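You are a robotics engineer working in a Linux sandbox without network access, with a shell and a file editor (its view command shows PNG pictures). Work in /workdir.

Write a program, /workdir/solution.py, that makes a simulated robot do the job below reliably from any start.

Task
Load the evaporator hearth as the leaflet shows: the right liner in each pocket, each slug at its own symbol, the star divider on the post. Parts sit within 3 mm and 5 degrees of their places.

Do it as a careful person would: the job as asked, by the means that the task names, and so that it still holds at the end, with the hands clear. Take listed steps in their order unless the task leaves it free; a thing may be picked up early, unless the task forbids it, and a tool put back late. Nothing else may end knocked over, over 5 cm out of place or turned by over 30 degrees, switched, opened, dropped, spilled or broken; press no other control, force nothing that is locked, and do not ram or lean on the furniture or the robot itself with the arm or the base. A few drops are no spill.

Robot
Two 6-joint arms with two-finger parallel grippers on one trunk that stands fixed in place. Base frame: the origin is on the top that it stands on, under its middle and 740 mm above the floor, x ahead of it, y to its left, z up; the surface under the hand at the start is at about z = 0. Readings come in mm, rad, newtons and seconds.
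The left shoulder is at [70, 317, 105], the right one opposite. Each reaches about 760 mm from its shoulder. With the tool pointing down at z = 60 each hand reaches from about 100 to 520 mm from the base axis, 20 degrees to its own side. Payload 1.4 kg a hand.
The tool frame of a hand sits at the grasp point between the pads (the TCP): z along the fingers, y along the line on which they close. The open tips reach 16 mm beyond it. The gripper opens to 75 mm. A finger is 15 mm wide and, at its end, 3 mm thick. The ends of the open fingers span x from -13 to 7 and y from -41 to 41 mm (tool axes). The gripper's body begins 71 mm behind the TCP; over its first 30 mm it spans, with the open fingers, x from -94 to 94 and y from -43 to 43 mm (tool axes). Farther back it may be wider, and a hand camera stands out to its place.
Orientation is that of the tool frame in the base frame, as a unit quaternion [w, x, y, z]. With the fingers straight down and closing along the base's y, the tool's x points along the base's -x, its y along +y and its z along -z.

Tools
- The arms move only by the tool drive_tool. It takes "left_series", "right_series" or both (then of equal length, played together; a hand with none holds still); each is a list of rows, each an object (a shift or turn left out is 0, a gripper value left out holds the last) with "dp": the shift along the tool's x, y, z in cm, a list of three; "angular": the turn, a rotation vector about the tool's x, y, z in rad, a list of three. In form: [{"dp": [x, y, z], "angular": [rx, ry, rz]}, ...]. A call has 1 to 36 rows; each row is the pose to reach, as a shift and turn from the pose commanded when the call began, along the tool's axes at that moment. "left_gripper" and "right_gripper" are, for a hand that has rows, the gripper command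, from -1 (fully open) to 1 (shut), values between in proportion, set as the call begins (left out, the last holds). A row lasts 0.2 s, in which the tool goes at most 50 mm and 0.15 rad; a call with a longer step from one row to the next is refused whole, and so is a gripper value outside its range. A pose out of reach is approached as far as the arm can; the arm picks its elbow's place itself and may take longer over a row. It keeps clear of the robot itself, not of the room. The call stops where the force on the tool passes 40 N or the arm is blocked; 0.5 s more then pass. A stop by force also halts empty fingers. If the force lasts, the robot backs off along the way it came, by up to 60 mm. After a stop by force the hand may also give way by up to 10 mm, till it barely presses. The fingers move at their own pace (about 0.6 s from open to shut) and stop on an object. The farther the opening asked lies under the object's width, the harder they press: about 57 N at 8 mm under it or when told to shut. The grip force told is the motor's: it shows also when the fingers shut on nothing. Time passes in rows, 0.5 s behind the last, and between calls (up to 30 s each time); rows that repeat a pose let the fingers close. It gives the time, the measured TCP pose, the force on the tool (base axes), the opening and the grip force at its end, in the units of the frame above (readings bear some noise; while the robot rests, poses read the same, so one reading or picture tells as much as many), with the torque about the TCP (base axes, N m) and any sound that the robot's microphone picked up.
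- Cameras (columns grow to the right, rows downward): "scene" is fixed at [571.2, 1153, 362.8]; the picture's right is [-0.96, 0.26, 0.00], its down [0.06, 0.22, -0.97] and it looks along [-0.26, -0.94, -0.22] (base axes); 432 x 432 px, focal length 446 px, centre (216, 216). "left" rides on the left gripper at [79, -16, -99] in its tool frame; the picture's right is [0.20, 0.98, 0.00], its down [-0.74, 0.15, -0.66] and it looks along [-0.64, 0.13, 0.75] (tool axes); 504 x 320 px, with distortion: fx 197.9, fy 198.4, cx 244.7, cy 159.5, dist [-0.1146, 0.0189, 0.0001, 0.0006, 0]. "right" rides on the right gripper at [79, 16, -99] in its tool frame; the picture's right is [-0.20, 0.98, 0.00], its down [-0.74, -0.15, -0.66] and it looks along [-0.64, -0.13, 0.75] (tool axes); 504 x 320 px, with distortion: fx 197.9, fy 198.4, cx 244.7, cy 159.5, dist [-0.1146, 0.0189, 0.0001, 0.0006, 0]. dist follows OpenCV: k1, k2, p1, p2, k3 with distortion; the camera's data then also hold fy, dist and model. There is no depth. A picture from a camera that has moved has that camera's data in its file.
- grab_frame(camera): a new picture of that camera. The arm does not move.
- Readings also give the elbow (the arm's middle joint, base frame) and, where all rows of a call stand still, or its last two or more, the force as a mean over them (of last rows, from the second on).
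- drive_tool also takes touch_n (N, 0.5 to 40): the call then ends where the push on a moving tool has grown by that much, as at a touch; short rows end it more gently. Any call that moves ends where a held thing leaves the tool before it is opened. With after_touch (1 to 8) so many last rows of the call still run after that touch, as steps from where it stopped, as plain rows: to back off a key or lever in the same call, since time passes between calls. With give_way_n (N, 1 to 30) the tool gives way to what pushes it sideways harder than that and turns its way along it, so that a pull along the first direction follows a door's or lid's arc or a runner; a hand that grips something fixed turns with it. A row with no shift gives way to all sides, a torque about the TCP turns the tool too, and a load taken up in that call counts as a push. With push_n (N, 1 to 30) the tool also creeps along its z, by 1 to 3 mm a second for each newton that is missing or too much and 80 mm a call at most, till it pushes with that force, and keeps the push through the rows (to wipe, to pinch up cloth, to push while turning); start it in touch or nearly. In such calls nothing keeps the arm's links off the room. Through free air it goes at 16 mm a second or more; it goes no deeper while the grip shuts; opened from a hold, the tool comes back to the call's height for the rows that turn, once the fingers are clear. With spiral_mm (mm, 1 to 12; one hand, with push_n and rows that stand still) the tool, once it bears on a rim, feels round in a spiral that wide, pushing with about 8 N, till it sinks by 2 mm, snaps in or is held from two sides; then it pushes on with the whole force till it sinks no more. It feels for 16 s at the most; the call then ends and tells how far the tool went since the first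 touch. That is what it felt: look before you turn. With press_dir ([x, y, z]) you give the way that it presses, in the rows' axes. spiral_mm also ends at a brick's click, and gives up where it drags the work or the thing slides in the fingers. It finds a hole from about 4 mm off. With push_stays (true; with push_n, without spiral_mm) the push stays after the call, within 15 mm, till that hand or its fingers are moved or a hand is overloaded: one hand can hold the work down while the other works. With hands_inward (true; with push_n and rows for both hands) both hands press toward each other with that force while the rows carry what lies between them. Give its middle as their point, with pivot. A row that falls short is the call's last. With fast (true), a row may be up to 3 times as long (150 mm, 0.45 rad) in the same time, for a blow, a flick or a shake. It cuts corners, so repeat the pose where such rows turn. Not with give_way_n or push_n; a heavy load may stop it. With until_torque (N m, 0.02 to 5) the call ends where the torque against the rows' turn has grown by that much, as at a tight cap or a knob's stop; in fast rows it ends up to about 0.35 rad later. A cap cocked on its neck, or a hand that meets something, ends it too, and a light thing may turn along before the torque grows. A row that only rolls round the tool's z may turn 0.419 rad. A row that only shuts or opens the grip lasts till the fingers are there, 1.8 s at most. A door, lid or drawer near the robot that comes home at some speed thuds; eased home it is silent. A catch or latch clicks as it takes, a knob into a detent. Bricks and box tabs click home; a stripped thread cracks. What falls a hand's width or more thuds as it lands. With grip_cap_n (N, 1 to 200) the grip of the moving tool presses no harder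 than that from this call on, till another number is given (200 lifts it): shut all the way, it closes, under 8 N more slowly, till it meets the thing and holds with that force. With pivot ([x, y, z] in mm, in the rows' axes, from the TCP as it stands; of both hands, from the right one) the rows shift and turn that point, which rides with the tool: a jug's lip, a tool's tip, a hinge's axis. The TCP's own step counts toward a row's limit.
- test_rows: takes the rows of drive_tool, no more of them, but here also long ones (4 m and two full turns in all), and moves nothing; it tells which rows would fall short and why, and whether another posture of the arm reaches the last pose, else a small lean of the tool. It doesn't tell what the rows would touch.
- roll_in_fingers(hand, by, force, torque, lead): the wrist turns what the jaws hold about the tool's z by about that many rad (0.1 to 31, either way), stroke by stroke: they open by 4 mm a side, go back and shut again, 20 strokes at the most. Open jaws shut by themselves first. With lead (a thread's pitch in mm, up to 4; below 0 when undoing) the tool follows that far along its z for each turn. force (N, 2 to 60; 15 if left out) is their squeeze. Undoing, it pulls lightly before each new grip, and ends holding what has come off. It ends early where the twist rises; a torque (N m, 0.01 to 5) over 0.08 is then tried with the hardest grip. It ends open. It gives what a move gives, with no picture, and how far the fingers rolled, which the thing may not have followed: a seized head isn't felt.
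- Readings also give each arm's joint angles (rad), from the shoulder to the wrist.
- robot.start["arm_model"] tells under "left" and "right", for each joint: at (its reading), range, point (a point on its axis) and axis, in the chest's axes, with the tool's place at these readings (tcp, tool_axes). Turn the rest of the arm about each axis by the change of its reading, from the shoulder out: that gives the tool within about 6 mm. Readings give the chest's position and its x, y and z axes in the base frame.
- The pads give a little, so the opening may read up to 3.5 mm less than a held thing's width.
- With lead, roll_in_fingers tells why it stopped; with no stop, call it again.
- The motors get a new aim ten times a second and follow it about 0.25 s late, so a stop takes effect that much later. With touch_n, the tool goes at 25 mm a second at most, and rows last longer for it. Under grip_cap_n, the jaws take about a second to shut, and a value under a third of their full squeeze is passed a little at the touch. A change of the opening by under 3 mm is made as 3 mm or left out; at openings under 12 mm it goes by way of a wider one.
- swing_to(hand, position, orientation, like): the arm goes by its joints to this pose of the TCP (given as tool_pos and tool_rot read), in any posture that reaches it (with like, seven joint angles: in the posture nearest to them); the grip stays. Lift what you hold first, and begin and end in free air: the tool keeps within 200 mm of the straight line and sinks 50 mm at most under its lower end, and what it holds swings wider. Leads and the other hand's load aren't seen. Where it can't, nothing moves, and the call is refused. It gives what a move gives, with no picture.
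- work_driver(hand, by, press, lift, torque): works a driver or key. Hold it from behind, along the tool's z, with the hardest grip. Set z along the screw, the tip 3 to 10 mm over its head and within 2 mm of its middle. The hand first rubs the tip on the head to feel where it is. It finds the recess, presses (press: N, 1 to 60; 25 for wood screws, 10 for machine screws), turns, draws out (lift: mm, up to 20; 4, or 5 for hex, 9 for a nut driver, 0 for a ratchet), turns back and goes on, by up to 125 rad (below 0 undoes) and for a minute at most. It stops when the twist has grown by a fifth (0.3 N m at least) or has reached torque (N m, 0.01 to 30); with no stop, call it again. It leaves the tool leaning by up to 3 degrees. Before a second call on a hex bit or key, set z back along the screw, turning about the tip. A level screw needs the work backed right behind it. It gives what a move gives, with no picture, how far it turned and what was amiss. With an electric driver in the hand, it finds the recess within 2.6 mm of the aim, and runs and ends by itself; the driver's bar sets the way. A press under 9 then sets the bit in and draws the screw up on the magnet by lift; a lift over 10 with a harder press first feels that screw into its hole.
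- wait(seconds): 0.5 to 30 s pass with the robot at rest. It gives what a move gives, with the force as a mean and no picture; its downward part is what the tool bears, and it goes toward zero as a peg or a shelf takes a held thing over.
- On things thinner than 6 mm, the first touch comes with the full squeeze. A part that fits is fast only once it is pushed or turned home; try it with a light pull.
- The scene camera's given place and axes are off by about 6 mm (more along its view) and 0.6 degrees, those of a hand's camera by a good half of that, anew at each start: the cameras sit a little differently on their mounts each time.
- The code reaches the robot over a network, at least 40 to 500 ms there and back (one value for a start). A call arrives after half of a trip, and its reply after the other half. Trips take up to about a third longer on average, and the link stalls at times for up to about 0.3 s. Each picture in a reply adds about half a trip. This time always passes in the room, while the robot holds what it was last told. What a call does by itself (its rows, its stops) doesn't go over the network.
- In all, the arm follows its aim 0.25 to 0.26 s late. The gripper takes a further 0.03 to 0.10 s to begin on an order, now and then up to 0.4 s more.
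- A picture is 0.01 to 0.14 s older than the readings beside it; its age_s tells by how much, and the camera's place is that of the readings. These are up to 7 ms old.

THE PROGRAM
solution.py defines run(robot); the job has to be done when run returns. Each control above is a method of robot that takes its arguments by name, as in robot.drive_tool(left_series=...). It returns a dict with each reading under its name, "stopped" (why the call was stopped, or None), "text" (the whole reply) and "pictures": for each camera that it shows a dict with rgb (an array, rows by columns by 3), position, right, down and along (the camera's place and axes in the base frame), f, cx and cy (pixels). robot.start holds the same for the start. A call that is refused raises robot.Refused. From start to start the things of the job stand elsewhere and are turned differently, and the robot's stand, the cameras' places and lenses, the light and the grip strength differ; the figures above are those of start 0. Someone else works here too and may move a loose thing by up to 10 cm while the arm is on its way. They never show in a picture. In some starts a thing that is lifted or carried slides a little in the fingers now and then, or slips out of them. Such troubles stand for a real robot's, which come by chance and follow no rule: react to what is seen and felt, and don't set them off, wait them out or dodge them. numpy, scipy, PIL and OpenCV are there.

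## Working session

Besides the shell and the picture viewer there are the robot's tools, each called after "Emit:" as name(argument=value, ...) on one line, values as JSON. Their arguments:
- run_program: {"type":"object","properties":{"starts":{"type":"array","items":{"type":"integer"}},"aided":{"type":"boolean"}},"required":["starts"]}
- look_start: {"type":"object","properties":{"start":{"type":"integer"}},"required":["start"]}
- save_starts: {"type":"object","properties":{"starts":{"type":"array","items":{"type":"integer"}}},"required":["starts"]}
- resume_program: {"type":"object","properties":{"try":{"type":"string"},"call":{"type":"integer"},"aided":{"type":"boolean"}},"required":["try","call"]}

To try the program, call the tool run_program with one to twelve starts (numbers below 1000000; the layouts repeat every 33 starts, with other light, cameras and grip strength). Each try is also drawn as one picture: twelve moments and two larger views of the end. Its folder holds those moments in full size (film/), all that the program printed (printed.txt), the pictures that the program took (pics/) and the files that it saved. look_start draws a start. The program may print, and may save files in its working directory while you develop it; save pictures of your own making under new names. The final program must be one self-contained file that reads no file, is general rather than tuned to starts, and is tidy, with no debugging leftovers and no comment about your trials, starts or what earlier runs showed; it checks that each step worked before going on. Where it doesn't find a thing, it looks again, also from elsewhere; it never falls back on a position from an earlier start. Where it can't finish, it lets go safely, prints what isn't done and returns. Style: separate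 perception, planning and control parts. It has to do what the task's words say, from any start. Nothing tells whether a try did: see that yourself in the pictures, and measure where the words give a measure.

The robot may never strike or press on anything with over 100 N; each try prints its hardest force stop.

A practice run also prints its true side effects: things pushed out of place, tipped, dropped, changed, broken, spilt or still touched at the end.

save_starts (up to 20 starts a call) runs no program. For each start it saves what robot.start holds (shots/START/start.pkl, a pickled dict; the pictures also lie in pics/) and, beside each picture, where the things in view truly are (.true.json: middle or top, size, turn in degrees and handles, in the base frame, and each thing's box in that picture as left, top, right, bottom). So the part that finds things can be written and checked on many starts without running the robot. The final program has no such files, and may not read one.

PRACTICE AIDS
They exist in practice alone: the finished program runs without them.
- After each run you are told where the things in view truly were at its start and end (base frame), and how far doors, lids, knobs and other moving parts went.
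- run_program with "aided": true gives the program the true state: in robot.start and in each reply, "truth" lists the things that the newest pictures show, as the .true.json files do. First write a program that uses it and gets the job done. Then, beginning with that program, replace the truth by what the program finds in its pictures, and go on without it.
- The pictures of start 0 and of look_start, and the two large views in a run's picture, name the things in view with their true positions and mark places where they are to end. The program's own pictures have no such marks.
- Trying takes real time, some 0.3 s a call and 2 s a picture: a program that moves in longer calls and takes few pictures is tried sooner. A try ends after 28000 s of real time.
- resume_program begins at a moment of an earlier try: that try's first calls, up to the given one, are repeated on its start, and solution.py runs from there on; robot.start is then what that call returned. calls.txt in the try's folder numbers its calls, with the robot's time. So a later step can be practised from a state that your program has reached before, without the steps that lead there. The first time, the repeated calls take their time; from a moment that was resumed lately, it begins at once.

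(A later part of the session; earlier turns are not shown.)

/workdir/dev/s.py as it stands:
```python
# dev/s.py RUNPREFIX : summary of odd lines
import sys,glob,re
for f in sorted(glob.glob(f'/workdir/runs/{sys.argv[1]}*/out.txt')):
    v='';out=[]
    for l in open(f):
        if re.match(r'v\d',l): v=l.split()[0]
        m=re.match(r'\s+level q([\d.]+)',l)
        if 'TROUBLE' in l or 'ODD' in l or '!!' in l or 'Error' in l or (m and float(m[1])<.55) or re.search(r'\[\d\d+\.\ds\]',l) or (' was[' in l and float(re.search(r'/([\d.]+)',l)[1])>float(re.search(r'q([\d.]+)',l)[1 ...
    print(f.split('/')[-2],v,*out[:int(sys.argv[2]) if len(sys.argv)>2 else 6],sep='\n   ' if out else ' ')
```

Emit:
run_program(starts=[198,199,200,201,202,203,204,205,206,207,208,209])

```text
start 198: the program ran to its end; ended at 762 s after 438 calls; force stops 0; side effects: none; picture: runs/024_start198/film.png
truly, at the start (base frame, mm): molybdenum liner middle [554.0, 340.0, 16.0], turned -169.0 degrees; gold slug middle [172.0, 40.0, 16.0], turned -81.0 degrees; graphite liner middle [610.0, 421.0, 16.0], turned -169.0 degrees; titanium slug middle [129.0, 117.0, 16.0], turned -117.0 degrees; alumina liner middle [472.0, 396.0, 16.0], turned -169.0 degrees; germanium slug middle [206.0, 159.0, 16.0], turned -99.0 degrees; graphite liner middle [485.0, 327.0, 16.0], turned -169.0 degrees; aluminium slug middle [112.0, 57.0, 16.0], turned -108.0 degrees; molybdenum liner middle [541.0, 409.0, 16.0], turned -169.0 degrees; copper slug middle [147.0, 176.0, 16.0], turned -126.0 degrees; graphite liner middle [622.0, 353.0, 16.0], turned -169.0 degrees; silica slug middle [189.0, 100.0, 16.0], turned -90.0 degrees; star divider middle [272.0, -202.0, 23.0], turned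 4.0 degrees; leaflet middle [623.0, 19.0, 133.0], turned -142.0 degrees; slug tray middle [159.0, 108.0, 6.0], turned -106.0 degrees; liner tray middle [547.0, 374.0, 6.0], turned -169.0 degrees
truly, at the end (base frame, mm): molybdenum liner middle [331.0, 235.0, 53.0], turned 171.0 degrees; gold slug middle [330.0, 235.0, 57.0], turned -25.0 degrees; graphite liner middle [317.0, 185.0, 53.0], turned 161.0 degrees; titanium slug middle [317.0, 185.0, 57.0], turned -88.0 degrees; alumina liner middle [354.0, 148.0, 53.0], turned 142.0 degrees; germanium slug middle [354.0, 148.0, 57.0], turned -87.0 degrees; graphite liner middle [405.0, 162.0, 53.0], turned 165.0 degrees; aluminium slug middle [405.0, 162.0, 57.0], turned -111.0 degrees; molybdenum liner middle [418.0, 211.0, 53.0], turned 159.0 degrees; copper slug middle [418.0, 211.0, 57.0], turned -22.0 degrees; graphite liner middle [381.0, 248.0, 53.0], turned 175.0 degrees; silica slug middle [381.0, 248.0, 57.0], turned -32.0 degrees; star divider middle [368.0, 198.0, 79.0], turned 105.0 degrees; glove box middle [-60.0, -647.0, 35.0], turned -131.0 degrees
Trouble: the graphite isn't where it was
The hearth is loaded.

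start 199: the program ran to its end; ended at 585 s after 347 calls; force stops 0; side effects: none; picture: runs/024_start199/film.png
truly, at the start (base frame, mm): molybdenum liner middle [583.0, 406.0, 16.0], turned -103.0 degrees; gold slug middle [119.0, 66.0, 16.0], turned -116.0 degrees; graphite liner middle [532.0, 490.0, 16.0], turned -103.0 degrees; titanium slug middle [128.0, 153.0, 16.0], turned -152.0 degrees; alumina liner middle [499.0, 354.0, 16.0], turned -103.0 degrees; germanium slug middle [215.0, 144.0, 16.0], turned -134.0 degrees; graphite liner middle [567.0, 338.0, 16.0], turned -103.0 degrees; aluminium slug middle [80.0, 114.0, 16.0], turned -143.0 degrees; molybdenum liner middle [515.0, 422.0, 16.0], turned -103.0 degrees; copper slug middle [176.0, 192.0, 16.0], turned -161.0 degrees; graphite liner middle [600.0, 474.0, 16.0], turned -103.0 degrees; silica slug middle [167.0, 105.0, 16.0], turned -125.0 degrees; star divider middle [248.0, -94.0, 23.0], turned 107.0 degrees; leaflet middle [583.0, 66.0, 133.0], turned -138.0 degrees; liner tray middle [549.0, 414.0, 6.0], turned -103.0 degrees; slug tray middle [147.0, 129.0, 6.0], turned -141.0 degrees
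truly, at the end (base frame, mm): molybdenum liner middle [331.0, 235.0, 53.0], turned -135.0 degrees; gold slug middle [330.0, 235.0, 57.0], turned -86.0 degrees; graphite liner middle [318.0, 185.0, 53.0], turned -150.0 degrees; titanium slug middle [318.0, 185.0, 57.0], turned -85.0 degrees; alumina liner middle [354.0, 148.0, 53.0], turned -130.0 degrees; germanium slug middle [354.0, 148.0, 57.0], turned -120.0 degrees; graphite liner middle [404.0, 162.0, 53.0], turned -135.0 degrees; aluminium slug middle [404.0, 162.0, 57.0], turned -120.0 degrees; molybdenum liner middle [417.0, 212.0, 53.0], turned -135.0 degrees; copper slug middle [418.0, 211.0, 57.0], turned -76.0 degrees; graphite liner middle [381.0, 249.0, 53.0], turned -133.0 degrees; silica slug middle [381.0, 249.0, 57.0], turned -65.0 degrees; star divider middle [367.0, 198.0, 79.0], turned 165.0 degrees; glove box middle [-60.0, -647.0, 35.0], turned -131.0 degrees
Trouble: the left arm was stopped: stopped in row 6 (left hand): the held thing left the tool; the commanded pose is now the measured one
The hearth is loaded.

start 200: the program ran to its end; ended at 677 s after 329 calls; force stops 0; side effects: none; picture: runs/024_start200/film.png
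truly, at the start (base frame, mm): molybdenum liner middle [461.0, 435.0, 16.0], turned -161.0 degrees; gold slug middle [159.0, 54.0, 16.0], turned -88.0 degrees; graphite liner middle [504.0, 524.0, 16.0], turned -161.0 degrees; titanium slug middle [126.0, 135.0, 16.0], turned -124.0 degrees; alumina liner middle [372.0, 479.0, 16.0], turned -161.0 degrees; germanium slug middle [207.0, 168.0, 16.0], turned -106.0 degrees; graphite liner middle [395.0, 413.0, 16.0], turned -161.0 degrees; aluminium slug middle [102.0, 78.0, 16.0], turned -115.0 degrees; molybdenum liner middle [438.0, 501.0, 16.0], turned -161.0 degrees; copper slug middle [150.0, 193.0, 16.0], turned -133.0 degrees; graphite liner middle [527.0, 458.0, 16.0], turned -161.0 degrees; silica slug middle [183.0, 111.0, 16.0], turned -97.0 degrees; star divider middle [230.0, -98.0, 23.0], turned -127.0 degrees; liner tray middle [450.0, 468.0, 6.0], turned -161.0 degrees; leaflet middle [572.0, 18.0, 133.0], turned -126.0 degrees
truly, at the end (base frame, mm): molybdenum liner middle [418.0, 211.0, 53.0], turned 166.0 degrees; gold slug middle [331.0, 234.0, 57.0], turned -31.0 degrees; graphite liner middle [381.0, 248.0, 53.0], turned 166.0 degrees; titanium slug middle [318.0, 185.0, 57.0], turned -36.0 degrees; alumina liner middle [355.0, 148.0, 53.0], turned 130.0 degrees; germanium slug middle [354.0, 147.0, 57.0], turned -94.0 degrees; graphite liner middle [405.0, 161.0, 53.0], turned 152.0 degrees; aluminium slug middle [405.0, 161.0, 57.0], turned -88.0 degrees; molybdenum liner middle [331.0, 235.0, 53.0], turned 152.0 degrees; copper slug middle [418.0, 211.0, 57.0], turned -149.0 degrees; graphite liner middle [318.0, 185.0, 53.0], turned 151.0 degrees; silica slug middle [381.0, 248.0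, 57.0], turned -52.0 degrees; star divider middle [368.0, 198.0, 79.0], turned -75.0 degrees; glove box middle [-60.0, -647.0, 35.0], turned -131.0 degrees; liner tray middle [450.0, 468.0, 6.0], turned -161.0 degrees
The hearth is loaded.

start 201: the program ran to its end; ended at 598 s after 368 calls; force stops 0; side effects: none; picture: runs/024_start201/film.png
truly, at the start (base frame, mm): molybdenum liner middle [474.0, 395.0, 16.0], turned -123.0 degrees; gold slug middle [208.0, -33.0, 16.0], turned -105.0 degrees; graphite liner middle [454.0, 492.0, 16.0], turned -123.0 degrees; titanium slug middle [201.0, 54.0, 16.0], turned -141.0 degrees; alumina liner middle [377.0, 375.0, 16.0], turned -123.0 degrees; germanium slug middle [288.0, 61.0, 16.0], turned -123.0 degrees; graphite liner middle [435.0, 336.0, 16.0], turned -123.0 degrees; aluminium slug middle [161.0, 7.0, 16.0], turned -132.0 degrees; molybdenum liner middle [415.0, 433.0, 16.0], turned -123.0 degrees; copper slug middle [241.0, 101.0, 16.0], turned -150.0 degrees; graphite liner middle [512.0, 453.0, 16.0], turned -123.0 degrees; silica slug middle [248.0, 14.0, 16.0], turned -114.0 degrees; star divider middle [296.0, -181.0, 23.0], turned 65.0 degrees; liner tray middle [444.0, 414.0, 6.0], turned -123.0 degrees; slug tray middle [224.0, 34.0, 6.0], turned -130.0 degrees; leaflet middle [598.0, 27.0, 133.0], turned -122.0 degrees
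truly, at the end (base frame, mm): molybdenum liner middle [331.0, 235.0, 53.0], turned -157.0 degrees; gold slug middle [331.0, 235.0, 57.0], turned -48.0 degrees; graphite liner middle [317.0, 185.0, 53.0], turned -168.0 degrees; titanium slug middle [317.0, 185.0, 57.0], turned -95.0 degrees; alumina liner middle [354.0, 147.0, 53.0], turned -163.0 degrees; germanium slug middle [354.0, 147.0, 57.0], turned -111.0 degrees; graphite liner middle [405.0, 161.0, 53.0], turned -161.0 degrees; aluminium slug middle [405.0, 161.0, 57.0], turned -89.0 degrees; molybdenum liner middle [418.0, 212.0, 53.0], turned -156.0 degrees; copper slug middle [418.0, 212.0, 57.0], turned -126.0 degrees; graphite liner middle [381.0, 248.0, 53.0], turned -157.0 degrees; silica slug middle [382.0, 248.0, 57.0], turned -74.0 degrees; star divider middle [368.0, 198.0, 79.0], turned 105.0 degrees; glove box middle [-60.0, -647.0, 35.0], turned -131.0 degrees; liner tray middle [444.0, 414.0, 6.0], turned -123.0 degrees
Trouble: the left arm was stopped: stopped in row 5 (left hand): the held thing left the tool; the commanded pose is now the measured one
The hearth is loaded.

start 202: the program ran to its end; ended at 736 s after 379 calls; force stops 0; side effects: none; picture: runs/024_start202/film.png
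truly, at the start (base frame, mm): molybdenum liner middle [560.0, 353.0, 16.0], turned -110.0 degrees; gold slug middle [110.0, 61.0, 16.0], turned -149.0 degrees; graphite liner middle [518.0, 443.0, 16.0], turned -110.0 degrees; titanium slug middle [165.0, 129.0, 16.0], turned 175.0 degrees; alumina liner middle [471.0, 311.0, 16.0], turned -110.0 degrees; germanium slug middle [233.0, 74.0, 16.0], turned -167.0 degrees; graphite liner middle [537.0, 288.0, 16.0], turned -110.0 degrees; aluminium slug middle [104.0, 122.0, 16.0], turned -176.0 degrees; molybdenum liner middle [494.0, 377.0, 16.0], turned -110.0 degrees; copper slug middle [227.0, 135.0, 16.0], turned 166.0 degrees; graphite liner middle [584.0, 419.0, 16.0], turned -110.0 degrees; silica slug middle [172.0, 67.0, 16.0], turned -158.0 degrees; star divider middle [250.0, -165.0, 23.0], turned -139.0 degrees; liner tray middle [527.0, 365.0, 6.0], turned -110.0 degrees; leaflet middle [582.0, 74.0, 133.0], turned -136.0 degrees; slug tray middle [168.0, 98.0, 6.0], turned -174.0 degrees
truly, at the end (base frame, mm): molybdenum liner middle [330.0, 235.0, 53.0], turned -129.0 degrees; gold slug middle [330.0, 235.0, 57.0], turned -105.0 degrees; graphite liner middle [317.0, 184.0, 53.0], turned -156.0 degrees; titanium slug middle [317.0, 185.0, 57.0], turned -155.0 degrees; alumina liner middle [355.0, 148.0, 53.0], turned -133.0 degrees; germanium slug middle [355.0, 147.0, 57.0], turned -138.0 degrees; graphite liner middle [404.0, 161.0, 53.0], turned -123.0 degrees; aluminium slug middle [404.0, 161.0, 57.0], turned -90.0 degrees; molybdenum liner middle [418.0, 212.0, 53.0], turned -126.0 degrees; copper slug middle [418.0, 211.0, 57.0], turned 62.0 degrees; graphite liner middle [381.0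, 248.0, 53.0], turned -135.0 degrees; silica slug middle [381.0, 248.0, 57.0], turned -101.0 degrees; star divider middle [367.0, 198.0, 79.0], turned -75.0 degrees; glove box middle [-60.0, -647.0, 35.0], turned -131.0 degrees
Trouble: the left arm was stopped: stopped in row 5 (left hand): the held thing left the tool; the commanded pose is now the measured one
Trouble: the Cu stands otherwise than thought
The hearth is loaded.

start 203: the program ran to its end; ended at 657 s after 357 calls; force stops 0; side effects: none; picture: runs/024_start203/film.png
truly, at the start (base frame, mm): molybdenum liner middle [555.0, 322.0, 16.0], turned -160.0 degrees; gold slug middle [182.0, 17.0, 16.0], turned -100.0 degrees; graphite liner middle [597.0, 411.0, 16.0], turned -160.0 degrees; titanium slug middle [168.0, 103.0, 16.0], turned -136.0 degrees; alumina liner middle [465.0, 364.0, 16.0], turned -160.0 degrees; graphite liner middle [489.0, 298.0, 16.0], turned -160.0 degrees; aluminium slug middle [132.0, 53.0, 16.0], turned -127.0 degrees; molybdenum liner middle [531.0, 388.0, 16.0], turned -160.0 degrees; copper slug middle [204.0, 154.0, 16.0], turned -145.0 degrees; graphite liner middle [621.0, 345.0, 16.0], turned -160.0 degrees; silica slug middle [218.0, 68.0, 16.0], turned -109.0 degrees; star divider middle [260.0, -160.0, 23.0], turned 117.0 degrees; leaflet middle [588.0, -15.0, 133.0], turned -137.0 degrees; slug tray middle [193.0, 85.0, 6.0], turned -125.0 degrees; liner tray middle [543.0, 355.0, 6.0], turned -160.0 degrees
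truly, at the end (base frame, mm): molybdenum liner middle [331.0, 235.0, 53.0], turned -175.0 degrees; gold slug middle [331.0, 235.0, 57.0], turned -39.0 degrees; graphite liner middle [317.0, 184.0, 53.0], turned 158.0 degrees; titanium slug middle [317.0, 184.0, 57.0], turned -93.0 degrees; alumina liner middle [354.0, 148.0, 53.0], turned 165.0 degrees; germanium slug middle [353.0, 148.0, 57.0], turned -53.0 degrees; graphite liner middle [404.0, 161.0, 53.0], turned -175.0 degrees; aluminium slug middle [405.0, 161.0, 57.0], turned -86.0 degrees; molybdenum liner middle [418.0, 212.0, 53.0], turned 168.0 degrees; copper slug middle [418.0, 212.0, 57.0], turned -115.0 degrees; graphite liner middle [381.0, 249.0, 53.0], turned -173.0 degrees; silica slug middle [381.0, 248.0, 57.0], turned -65.0 degrees; star divider middle [367.0, 198.0, 79.0], turned 165.0 degrees; glove box middle [-60.0, -647.0, 35.0], turned -131.0 degrees
Trouble: the left arm was stopped: stopped in row 7 (left hand): the held thing left the tool; the commanded pose is now the measured one
The hearth is loaded.

start 204: the program ran to its end; ended at 608 s after 366 calls; force stops 0; side effects: none; picture: runs/024_start204/film.png
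truly, at the start (base frame, mm): molybdenum liner middle [262.0, 481.0, 16.0], turned -80.0 degrees; gold slug middle [164.0, -36.0, 16.0], turned -75.0 degrees; graphite liner middle [181.0, 537.0, 16.0], turned -80.0 degrees; titanium slug middle [114.0, 36.0, 16.0], turned -111.0 degrees; alumina liner middle [206.0, 400.0, 16.0], turned -80.0 degrees; germanium slug middle [185.0, 87.0, 16.0], turned -93.0 degrees; graphite liner middle [274.0, 412.0, 16.0], turned -80.0 degrees; aluminium slug middle [103.0, -25.0, 16.0], turned -102.0 degrees; molybdenum liner middle [193.0, 468.0, 16.0], turned -80.0 degrees; copper slug middle [124.0, 97.0, 16.0], turned -120.0 degrees; graphite liner middle [250.0, 550.0, 16.0], turned -80.0 degrees; silica slug middle [175.0, 25.0, 16.0], turned -84.0 degrees; star divider middle [385.0, -154.0, 23.0], turned 14.0 degrees; leaflet middle [542.0, 243.0, 133.0], turned -86.0 degrees; liner tray middle [228.0, 475.0, 6.0], turned -80.0 degrees; slug tray middle [144.0, 31.0, 6.0], turned -100.0 degrees
truly, at the end (base frame, mm): molybdenum liner middle [219.0, 250.0, 53.0], turned 177.0 degrees; gold slug middle [219.0, 250.0, 57.0], turned -57.0 degrees; graphite liner middle [244.0, 205.0, 53.0], turned -170.0 degrees; titanium slug middle [244.0, 205.0, 57.0], turned -103.0 degrees; alumina liner middle [296.0, 205.0, 53.0], turned -109.0 degrees; germanium slug middle [296.0, 205.0, 57.0], turned -47.0 degrees; graphite liner middle [323.0, 250.0, 53.0], turned -118.0 degrees; aluminium slug middle [323.0, 250.0, 57.0], turned 60.0 degrees; molybdenum liner middle [296.0, 295.0, 53.0], turned -139.0 degrees; copper slug middle [296.0, 295.0, 57.0], turned -45.0 degrees; graphite liner middle [244.0, 295.0, 53.0],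 turned -109.0 degrees; silica slug middle [244.0, 295.0, 57.0], turned 8.0 degrees; star divider middle [270.0, 250.0, 79.0], turned 150.0 degrees; liner tray middle [228.0, 475.0, 6.0], turned -80.0 degrees
The hearth is loaded.

start 205: the program ran to its end; ended at 621 s after 337 calls; force stops 0; side effects: none; picture: runs/024_start205/film.png
truly, at the start (base frame, mm): molybdenum liner middle [566.0, 396.0, 16.0], turned -138.0 degrees; gold slug middle [128.0, 28.0, 16.0], turned -131.0 degrees; graphite liner middle [571.0, 495.0, 16.0], turned -138.0 degrees; titanium slug middle [159.0, 110.0, 16.0], turned -167.0 degrees; alumina liner middle [467.0, 401.0, 16.0], turned -138.0 degrees; germanium slug middle [241.0, 78.0, 16.0], turned -149.0 degrees; graphite liner middle [514.0, 349.0, 16.0], turned -138.0 degrees; aluminium slug middle [103.0, 85.0, 16.0], turned -158.0 degrees; molybdenum liner middle [519.0, 448.0, 16.0], turned -138.0 degrees; copper slug middle [216.0, 135.0, 16.0], turned -176.0 degrees; graphite liner middle [618.0, 443.0, 16.0], turned -138.0 degrees; silica slug middle [184.0, 53.0, 16.0], turned -140.0 degrees; star divider middle [222.0, -183.0, 23.0], turned -158.0 degrees; leaflet middle [555.0, 46.0, 133.0], turned -139.0 degrees; slug tray middle [172.0, 81.0, 6.0], turned -156.0 degrees; liner tray middle [542.0, 422.0, 6.0], turned -138.0 degrees
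truly, at the end (base frame, mm): molybdenum liner middle [331.0, 235.0, 53.0], turned -161.0 degrees; gold slug middle [331.0, 235.0, 57.0], turned -86.0 degrees; graphite liner middle [317.0, 184.0, 53.0], turned -177.0 degrees; titanium slug middle [317.0, 184.0, 57.0], turned -120.0 degrees; alumina liner middle [354.0, 148.0, 53.0], turned 179.0 degrees; germanium slug middle [355.0, 148.0, 57.0], turned -118.0 degrees; graphite liner middle [404.0, 162.0, 53.0], turned -162.0 degrees; aluminium slug middle [404.0, 162.0, 57.0], turned -48.0 degrees; molybdenum liner middle [418.0, 212.0, 53.0], turned -165.0 degrees; copper slug middle [418.0, 212.0, 57.0], turned -144.0 degrees; graphite liner middle [382.0, 248.0, 53.0], turned -162.0 degrees; silica slug middle [382.0, 248.0, 57.0], turned -78.0 degrees; star divider middle [368.0, 198.0, 79.0], turned -75.0 degrees; glove box middle [-60.0, -647.0, 35.0], turned -131.0 degrees
The hearth is loaded.

start 206: the program ran to its end; ended at 672 s after 389 calls; force stops 0; side effects: none; picture: runs/024_start206/film.png
truly, at the start (base frame, mm): molybdenum liner middle [555.0, 269.0, 16.0], turned -133.0 degrees; gold slug middle [129.0, -136.0, 16.0], turned -119.0 degrees; graphite liner middle [551.0, 368.0, 16.0], turned -133.0 degrees; titanium slug middle [142.0, -50.0, 16.0], turned -155.0 degrees; alumina liner middle [456.0, 265.0, 16.0], turned -133.0 degrees; germanium slug middle [229.0, -63.0, 16.0], turned -137.0 degrees; graphite liner middle [508.0, 217.0, 16.0], turned -133.0 degrees; aluminium slug middle [92.0, -86.0, 16.0], turned -146.0 degrees; molybdenum liner middle [504.0, 316.0, 16.0], turned -133.0 degrees; copper slug middle [192.0, -13.0, 16.0], turned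 -164.0 degrees; graphite liner middle [603.0, 320.0, 16.0], turned -133.0 degrees; silica slug middle [179.0, -100.0, 16.0], turned -128.0 degrees; star divider middle [306.0, -243.0, 23.0], turned -159.0 degrees; liner tray middle [530.0, 292.0, 6.0], turned -133.0 degrees; slug tray middle [161.0, -75.0, 6.0], turned -144.0 degrees; leaflet middle [570.0, -57.0, 133.0], turned -135.0 degrees
truly, at the end (base frame, mm): molybdenum liner middle [261.0, 164.0, 53.0], turned -165.0 degrees; gold slug middle [261.0, 164.0, 57.0], turned -120.0 degrees; graphite liner middle [247.0, 114.0, 53.0], turned -178.0 degrees; titanium slug middle [247.0, 114.0, 57.0], turned -127.0 degrees; alumina liner middle [284.0, 77.0, 53.0], turned -165.0 degrees; germanium slug middle [283.0, 77.0, 57.0], turned -124.0 degrees; graphite liner middle [334.0, 90.0, 53.0], turned -166.0 degrees; aluminium slug middle [334.0, 90.0, 57.0], turned -104.0 degrees; molybdenum liner middle [348.0, 141.0, 53.0], turned -164.0 degrees; copper slug middle [348.0, 141.0, 57.0], turned -121.0 degrees; graphite liner middle [311.0, 177.0, 53.0], turned -166.0 degrees; silica slug middle [311.0, 177.0, 57.0], turned -85.0 degrees; star divider middle [297.0, 128.0, 79.0], turned -135.0 degrees; glove box middle [-131.0, -718.0, 35.0], turned -131.0 degrees
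Trouble: the alumina isn't where it was
The hearth is loaded.

start 207: the program ran to its end; ended at 543 s after 330 calls; force stops 0; side effects: none; picture: runs/024_start207/film.png
truly, at the start (base frame, mm): molybdenum liner middle [609.0, 387.0, 16.0], turned -105.0 degrees; gold slug middle [164.0, 22.0, 16.0], turned -97.0 degrees; graphite liner middle [559.0, 473.0, 16.0], turned -105.0 degrees; titanium slug middle [143.0, 107.0, 16.0], turned -133.0 degrees; alumina liner middle [523.0, 338.0, 16.0], turned -105.0 degrees; germanium slug middle [229.0, 127.0, 16.0], turned -115.0 degrees; graphite liner middle [591.0, 320.0, 16.0], turned -105.0 degrees; aluminium slug middle [111.0, 54.0, 16.0], turned -124.0 degrees; molybdenum liner middle [541.0, 406.0, 16.0], turned -105.0 degrees; copper slug middle [176.0, 160.0, 16.0], turned -142.0 degrees; graphite liner middle [627.0, 455.0, 16.0], turned -105.0 degrees; silica slug middle [196.0, 74.0, 16.0], turned -106.0 degrees; star divider middle [293.0, -101.0, 23.0], turned -26.0 degrees; leaflet middle [625.0, 26.0, 133.0], turned -135.0 degrees; slug tray middle [170.0, 91.0, 6.0], turned -122.0 degrees
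truly, at the end (base frame, mm): molybdenum liner middle [331.0, 235.0, 53.0], turned -132.0 degrees; gold slug middle [331.0, 235.0, 57.0], turned -34.0 degrees; graphite liner middle [404.0, 161.0, 53.0], turned -148.0 degrees; titanium slug middle [317.0, 185.0, 57.0], turned -85.0 degrees; alumina liner middle [354.0, 148.0, 53.0], turned -132.0 degrees; germanium slug middle [354.0, 147.0, 57.0], turned -94.0 degrees; graphite liner middle [318.0, 184.0, 53.0], turned -135.0 degrees; aluminium slug middle [404.0, 162.0, 57.0], turned -111.0 degrees; molybdenum liner middle [418.0, 212.0, 53.0], turned -133.0 degrees; copper slug middle [418.0, 212.0, 57.0], turned -64.0 degrees; graphite liner middle [381.0, 248.0, 53.0], turned -133.0 degrees; silica slug middle [381.0, 248.0, 57.0], turned -60.0 degrees; star divider middle [368.0, 198.0, 79.0], turned -15.0 degrees; glove box middle [-60.0, -647.0, 35.0], turned -131.0 degrees
The hearth is loaded.

start 208: the program ran to its end; ended at 758 s after 418 calls; force stops 0; side effects: none; picture: runs/024_start208/film.png
truly, at the start (base frame, mm): molybdenum liner middle [506.0, 446.0, 16.0], turned -132.0 degrees; gold slug middle [127.0, 90.0, 16.0], turned -118.0 degrees; graphite liner middle [501.0, 545.0, 16.0], turned -132.0 degrees; titanium slug middle [139.0, 176.0, 16.0], turned -154.0 degrees; alumina liner middle [407.0, 441.0, 16.0], turned -132.0 degrees; germanium slug middle [226.0, 164.0, 16.0], turned -136.0 degrees; graphite liner middle [459.0, 394.0, 16.0], turned -132.0 degrees; aluminium slug middle [90.0, 139.0, 16.0], turned -145.0 degrees; molybdenum liner middle [454.0, 493.0, 16.0], turned -132.0 degrees; copper slug middle [189.0, 214.0, 16.0], turned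 -163.0 degrees; graphite liner middle [553.0, 498.0, 16.0], turned -132.0 degrees; silica slug middle [177.0, 127.0, 16.0], turned -127.0 degrees; star divider middle [277.0, -210.0, 23.0], turned 134.0 degrees; leaflet middle [529.0, 30.0, 133.0], turned -132.0 degrees; liner tray middle [480.0, 469.0, 6.0], turned -132.0 degrees
truly, at the end (base frame, mm): molybdenum liner middle [331.0, 235.0, 53.0], turned -158.0 degrees; gold slug middle [330.0, 235.0, 57.0], turned -61.0 degrees; graphite liner middle [317.0, 185.0, 53.0], turned 177.0 degrees; titanium slug middle [317.0, 185.0, 57.0], turned -171.0 degrees; alumina liner middle [354.0, 148.0, 53.0], turned -178.0 degrees; germanium slug middle [355.0, 148.0, 57.0], turned -123.0 degrees; graphite liner middle [405.0, 161.0, 53.0], turned -165.0 degrees; aluminium slug middle [405.0, 162.0, 57.0], turned -45.0 degrees; molybdenum liner middle [418.0, 212.0, 53.0], turned -178.0 degrees; copper slug middle [418.0, 212.0, 57.0], turned -89.0 degrees; graphite liner middle [381.0, 248.0, 53.0], turned -169.0 degrees; silica slug middle [381.0, 248.0, 57.0], turned -84.0 degrees; star divider middle [368.0, 198.0, 79.0], turned -75.0 degrees; glove box middle [-60.0, -647.0, 35.0], turned -131.0 degrees; slug tray middle [157.0, 151.0, 6.0], turned -143.0 degrees; liner tray middle [480.0, 469.0, 6.0], turned -132.0 degrees
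Trouble: the left arm was stopped: stopped in row 10 (left hand): the held thing left the tool; the commanded pose is now the measured one
Trouble: the right arm was stopped: stopped in row 6 (right hand): the held thing left the tool; the commanded pose is now the measured one
The hearth is loaded.

start 209: the program ran to its end; ended at 667 s after 375 calls; force stops 0; side effects: none; picture: runs/024_start209/film.png
truly, at the start (base frame, mm): molybdenum liner middle [459.0, 275.0, 16.0], turned -158.0 degrees; gold slug middle [158.0, -137.0, 16.0], turned -114.0 degrees; graphite liner middle [497.0, 366.0, 16.0], turned -158.0 degrees; titanium slug middle [164.0, -49.0, 16.0], turned -150.0 degrees; alumina liner middle [367.0, 313.0, 16.0], turned -158.0 degrees; germanium slug middle [252.0, -55.0, 16.0], turned -132.0 degrees; graphite liner middle [394.0, 249.0, 16.0], turned -158.0 degrees; aluminium slug middle [118.0, -90.0, 16.0], turned -141.0 degrees; molybdenum liner middle [432.0, 340.0, 16.0], turned -158.0 degrees; copper slug middle [211.0, -9.0, 16.0], turned -159.0 degrees; graphite liner middle [523.0, 302.0, 16.0], turned -158.0 degrees; silica slug middle [205.0, -96.0, 16.0], turned -123.0 degrees; star divider middle [283.0, -279.0, 23.0], turned 93.0 degrees; liner tray middle [445.0, 308.0, 6.0], turned -158.0 degrees; slug tray middle [185.0, -73.0, 6.0], turned -139.0 degrees; leaflet middle [538.0, -32.0, 133.0], turned -139.0 degrees
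truly, at the end (base frame, mm): molybdenum liner middle [260.0, 164.0, 53.0], turned 170.0 degrees; gold slug middle [260.0, 164.0, 57.0], turned -72.0 degrees; graphite liner middle [247.0, 114.0, 53.0], turned 158.0 degrees; titanium slug middle [247.0, 113.0, 57.0], turned -123.0 degrees; alumina liner middle [284.0, 77.0, 53.0], turned 156.0 degrees; germanium slug middle [284.0, 77.0, 57.0], turned -120.0 degrees; graphite liner middle [334.0, 91.0, 53.0], turned 168.0 degrees; aluminium slug middle [334.0, 91.0, 57.0], turned -99.0 degrees; molybdenum liner middle [347.0, 141.0, 53.0], turned 169.0 degrees; copper slug middle [347.0, 141.0, 57.0], turned -116.0 degrees; graphite liner middle [311.0, 178.0, 53.0], turned 170.0 degrees; silica slug middle [310.0, 178.0, 57.0], turned -81.0 degrees; star divider middle [297.0, 127.0, 79.0], turned 165.0 degrees; glove box middle [-131.0, -718.0, 35.0], turned -131.0 degrees
The hearth is loaded.
```

```bash
cd /workdir; python3 dev/s.py 024 7 | cut -c1-170
```

```text
024_start198
   v124
   v9 TROUBLE the graphite isn't where it was
   v9 TROUBLE the left arm can't reach along a straight line
   v9 TROUBLE the left arm can't reach along a straight line
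   v97 fix_held q0.24/0.36/0.72 top[-1.9 -0.4 15.2] was[ 0.6 -1. 8.1] rot[ 0. 17.2 -0. ]
024_start199
   v101
   v54 TROUBLE the left arm was stopped: stopped in row 6 (left hand): the held thing left the tool; the commanded pose is now the measured one
   v54 !! 338.0 [156.9 136.4 118.9] 0.0 ["left joints allow a turn about the tool's z of: [1.396, -2.967]", 'stopped in row 6 (left hand): the held thing left the tool; t
024_start200
   v98
   v34 fix_held q0.54/0.60/0.60 top[-1.7 -0.2 7.6] was[-1.8 -0.2 6.4] rot[-0. 0. -0.]
   v91 level q0.00 s0.00 None
024_start201
   v105
   v50 TROUBLE the left arm was stopped: stopped in row 5 (left hand): the held thing left the tool; the commanded pose is now the measured one
   v50 !! 295.6 [292.1 63. 64.5] 0.8 ["left joints allow a turn about the tool's z of: [2.094, -2.094]", 'stopped in row 5 (left hand): the held thing left the tool; the 
024_start202
   v106
   v5 fix_held q0.36/0.58/0.60 top[-0.1 -0.1 11.3] was[-0.7 -0.1 8.1] rot[-0. 0. -0.]
   v75 TROUBLE the left arm was stopped: stopped in row 5 (left hand): the held thing left the tool; the commanded pose is now the measured one
   v75 !! 503.4 [229.1 136.5 64.5] 2.2 ["left joints allow a turn about the tool's z of: [2.094, -2.094]", 'stopped in row 5 (left hand): the held thing left the tool; th
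   v77 TROUBLE the Cu stands otherwise than thought
024_start203
   v100
   v25 TROUBLE the left arm was stopped: stopped in row 7 (left hand): the held thing left the tool; the commanded pose is now the measured one
   v25 !! 216.5 [400.3 282.1 122.9] 0.0 ["left joints allow a turn about the tool's z of: [2.094, -2.094]", 'stopped in row 7 (left hand): the held thing left the tool; t
024_start204
   v103
   v69 fix_held q0.29/0.37/0.47 top[-6.5 0.6 12.6] was[-7.5 0.6 10.9] rot[-0. 0. -0.]
   v71 level q0.53 s0.68 d[4.3 4.2] lean[3.1 2. ] rise -5.6
024_start205 v96
024_start206
   v105
   v23 TROUBLE the alumina isn't where it was
024_start207
   v97
   v3 level q0.52 s0.56 d[0.2 1. ] lean[ 2.2 -1.9] rise 2.7
   v4 level q0.48 s0.52 d[ 0.4 -0.1] lean[ 2.3 -1.8] rise 2.6
024_start208
   v115
   v12 fix_held q0.23/0.53/0.53 top[-1.1 -0.3 13.2] was[-2.4 -0.3 8.7] rot[0. 0. 0.]
   v39 TROUBLE the left arm was stopped: stopped in row 10 (left hand): the held thing left the tool; the commanded pose is now the measured one
   v39 !! 259.6 [427.7 263. 122. ] 0.0 ["left joints allow a turn about the tool's z of: [2.094, -2.094]", 'stopped in row 10 (left hand): the held thing left the tool; t
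   v41 level q0.31 s0.06 None
   v42 level q0.00 s0.00 None
   v43 level q0.36 s0.02 None
   v99 TROUBLE the right arm was stopped: stopped in row 6 (right hand): the held thing left the tool; the commanded pose is now the measured one
024_start209 v105
```

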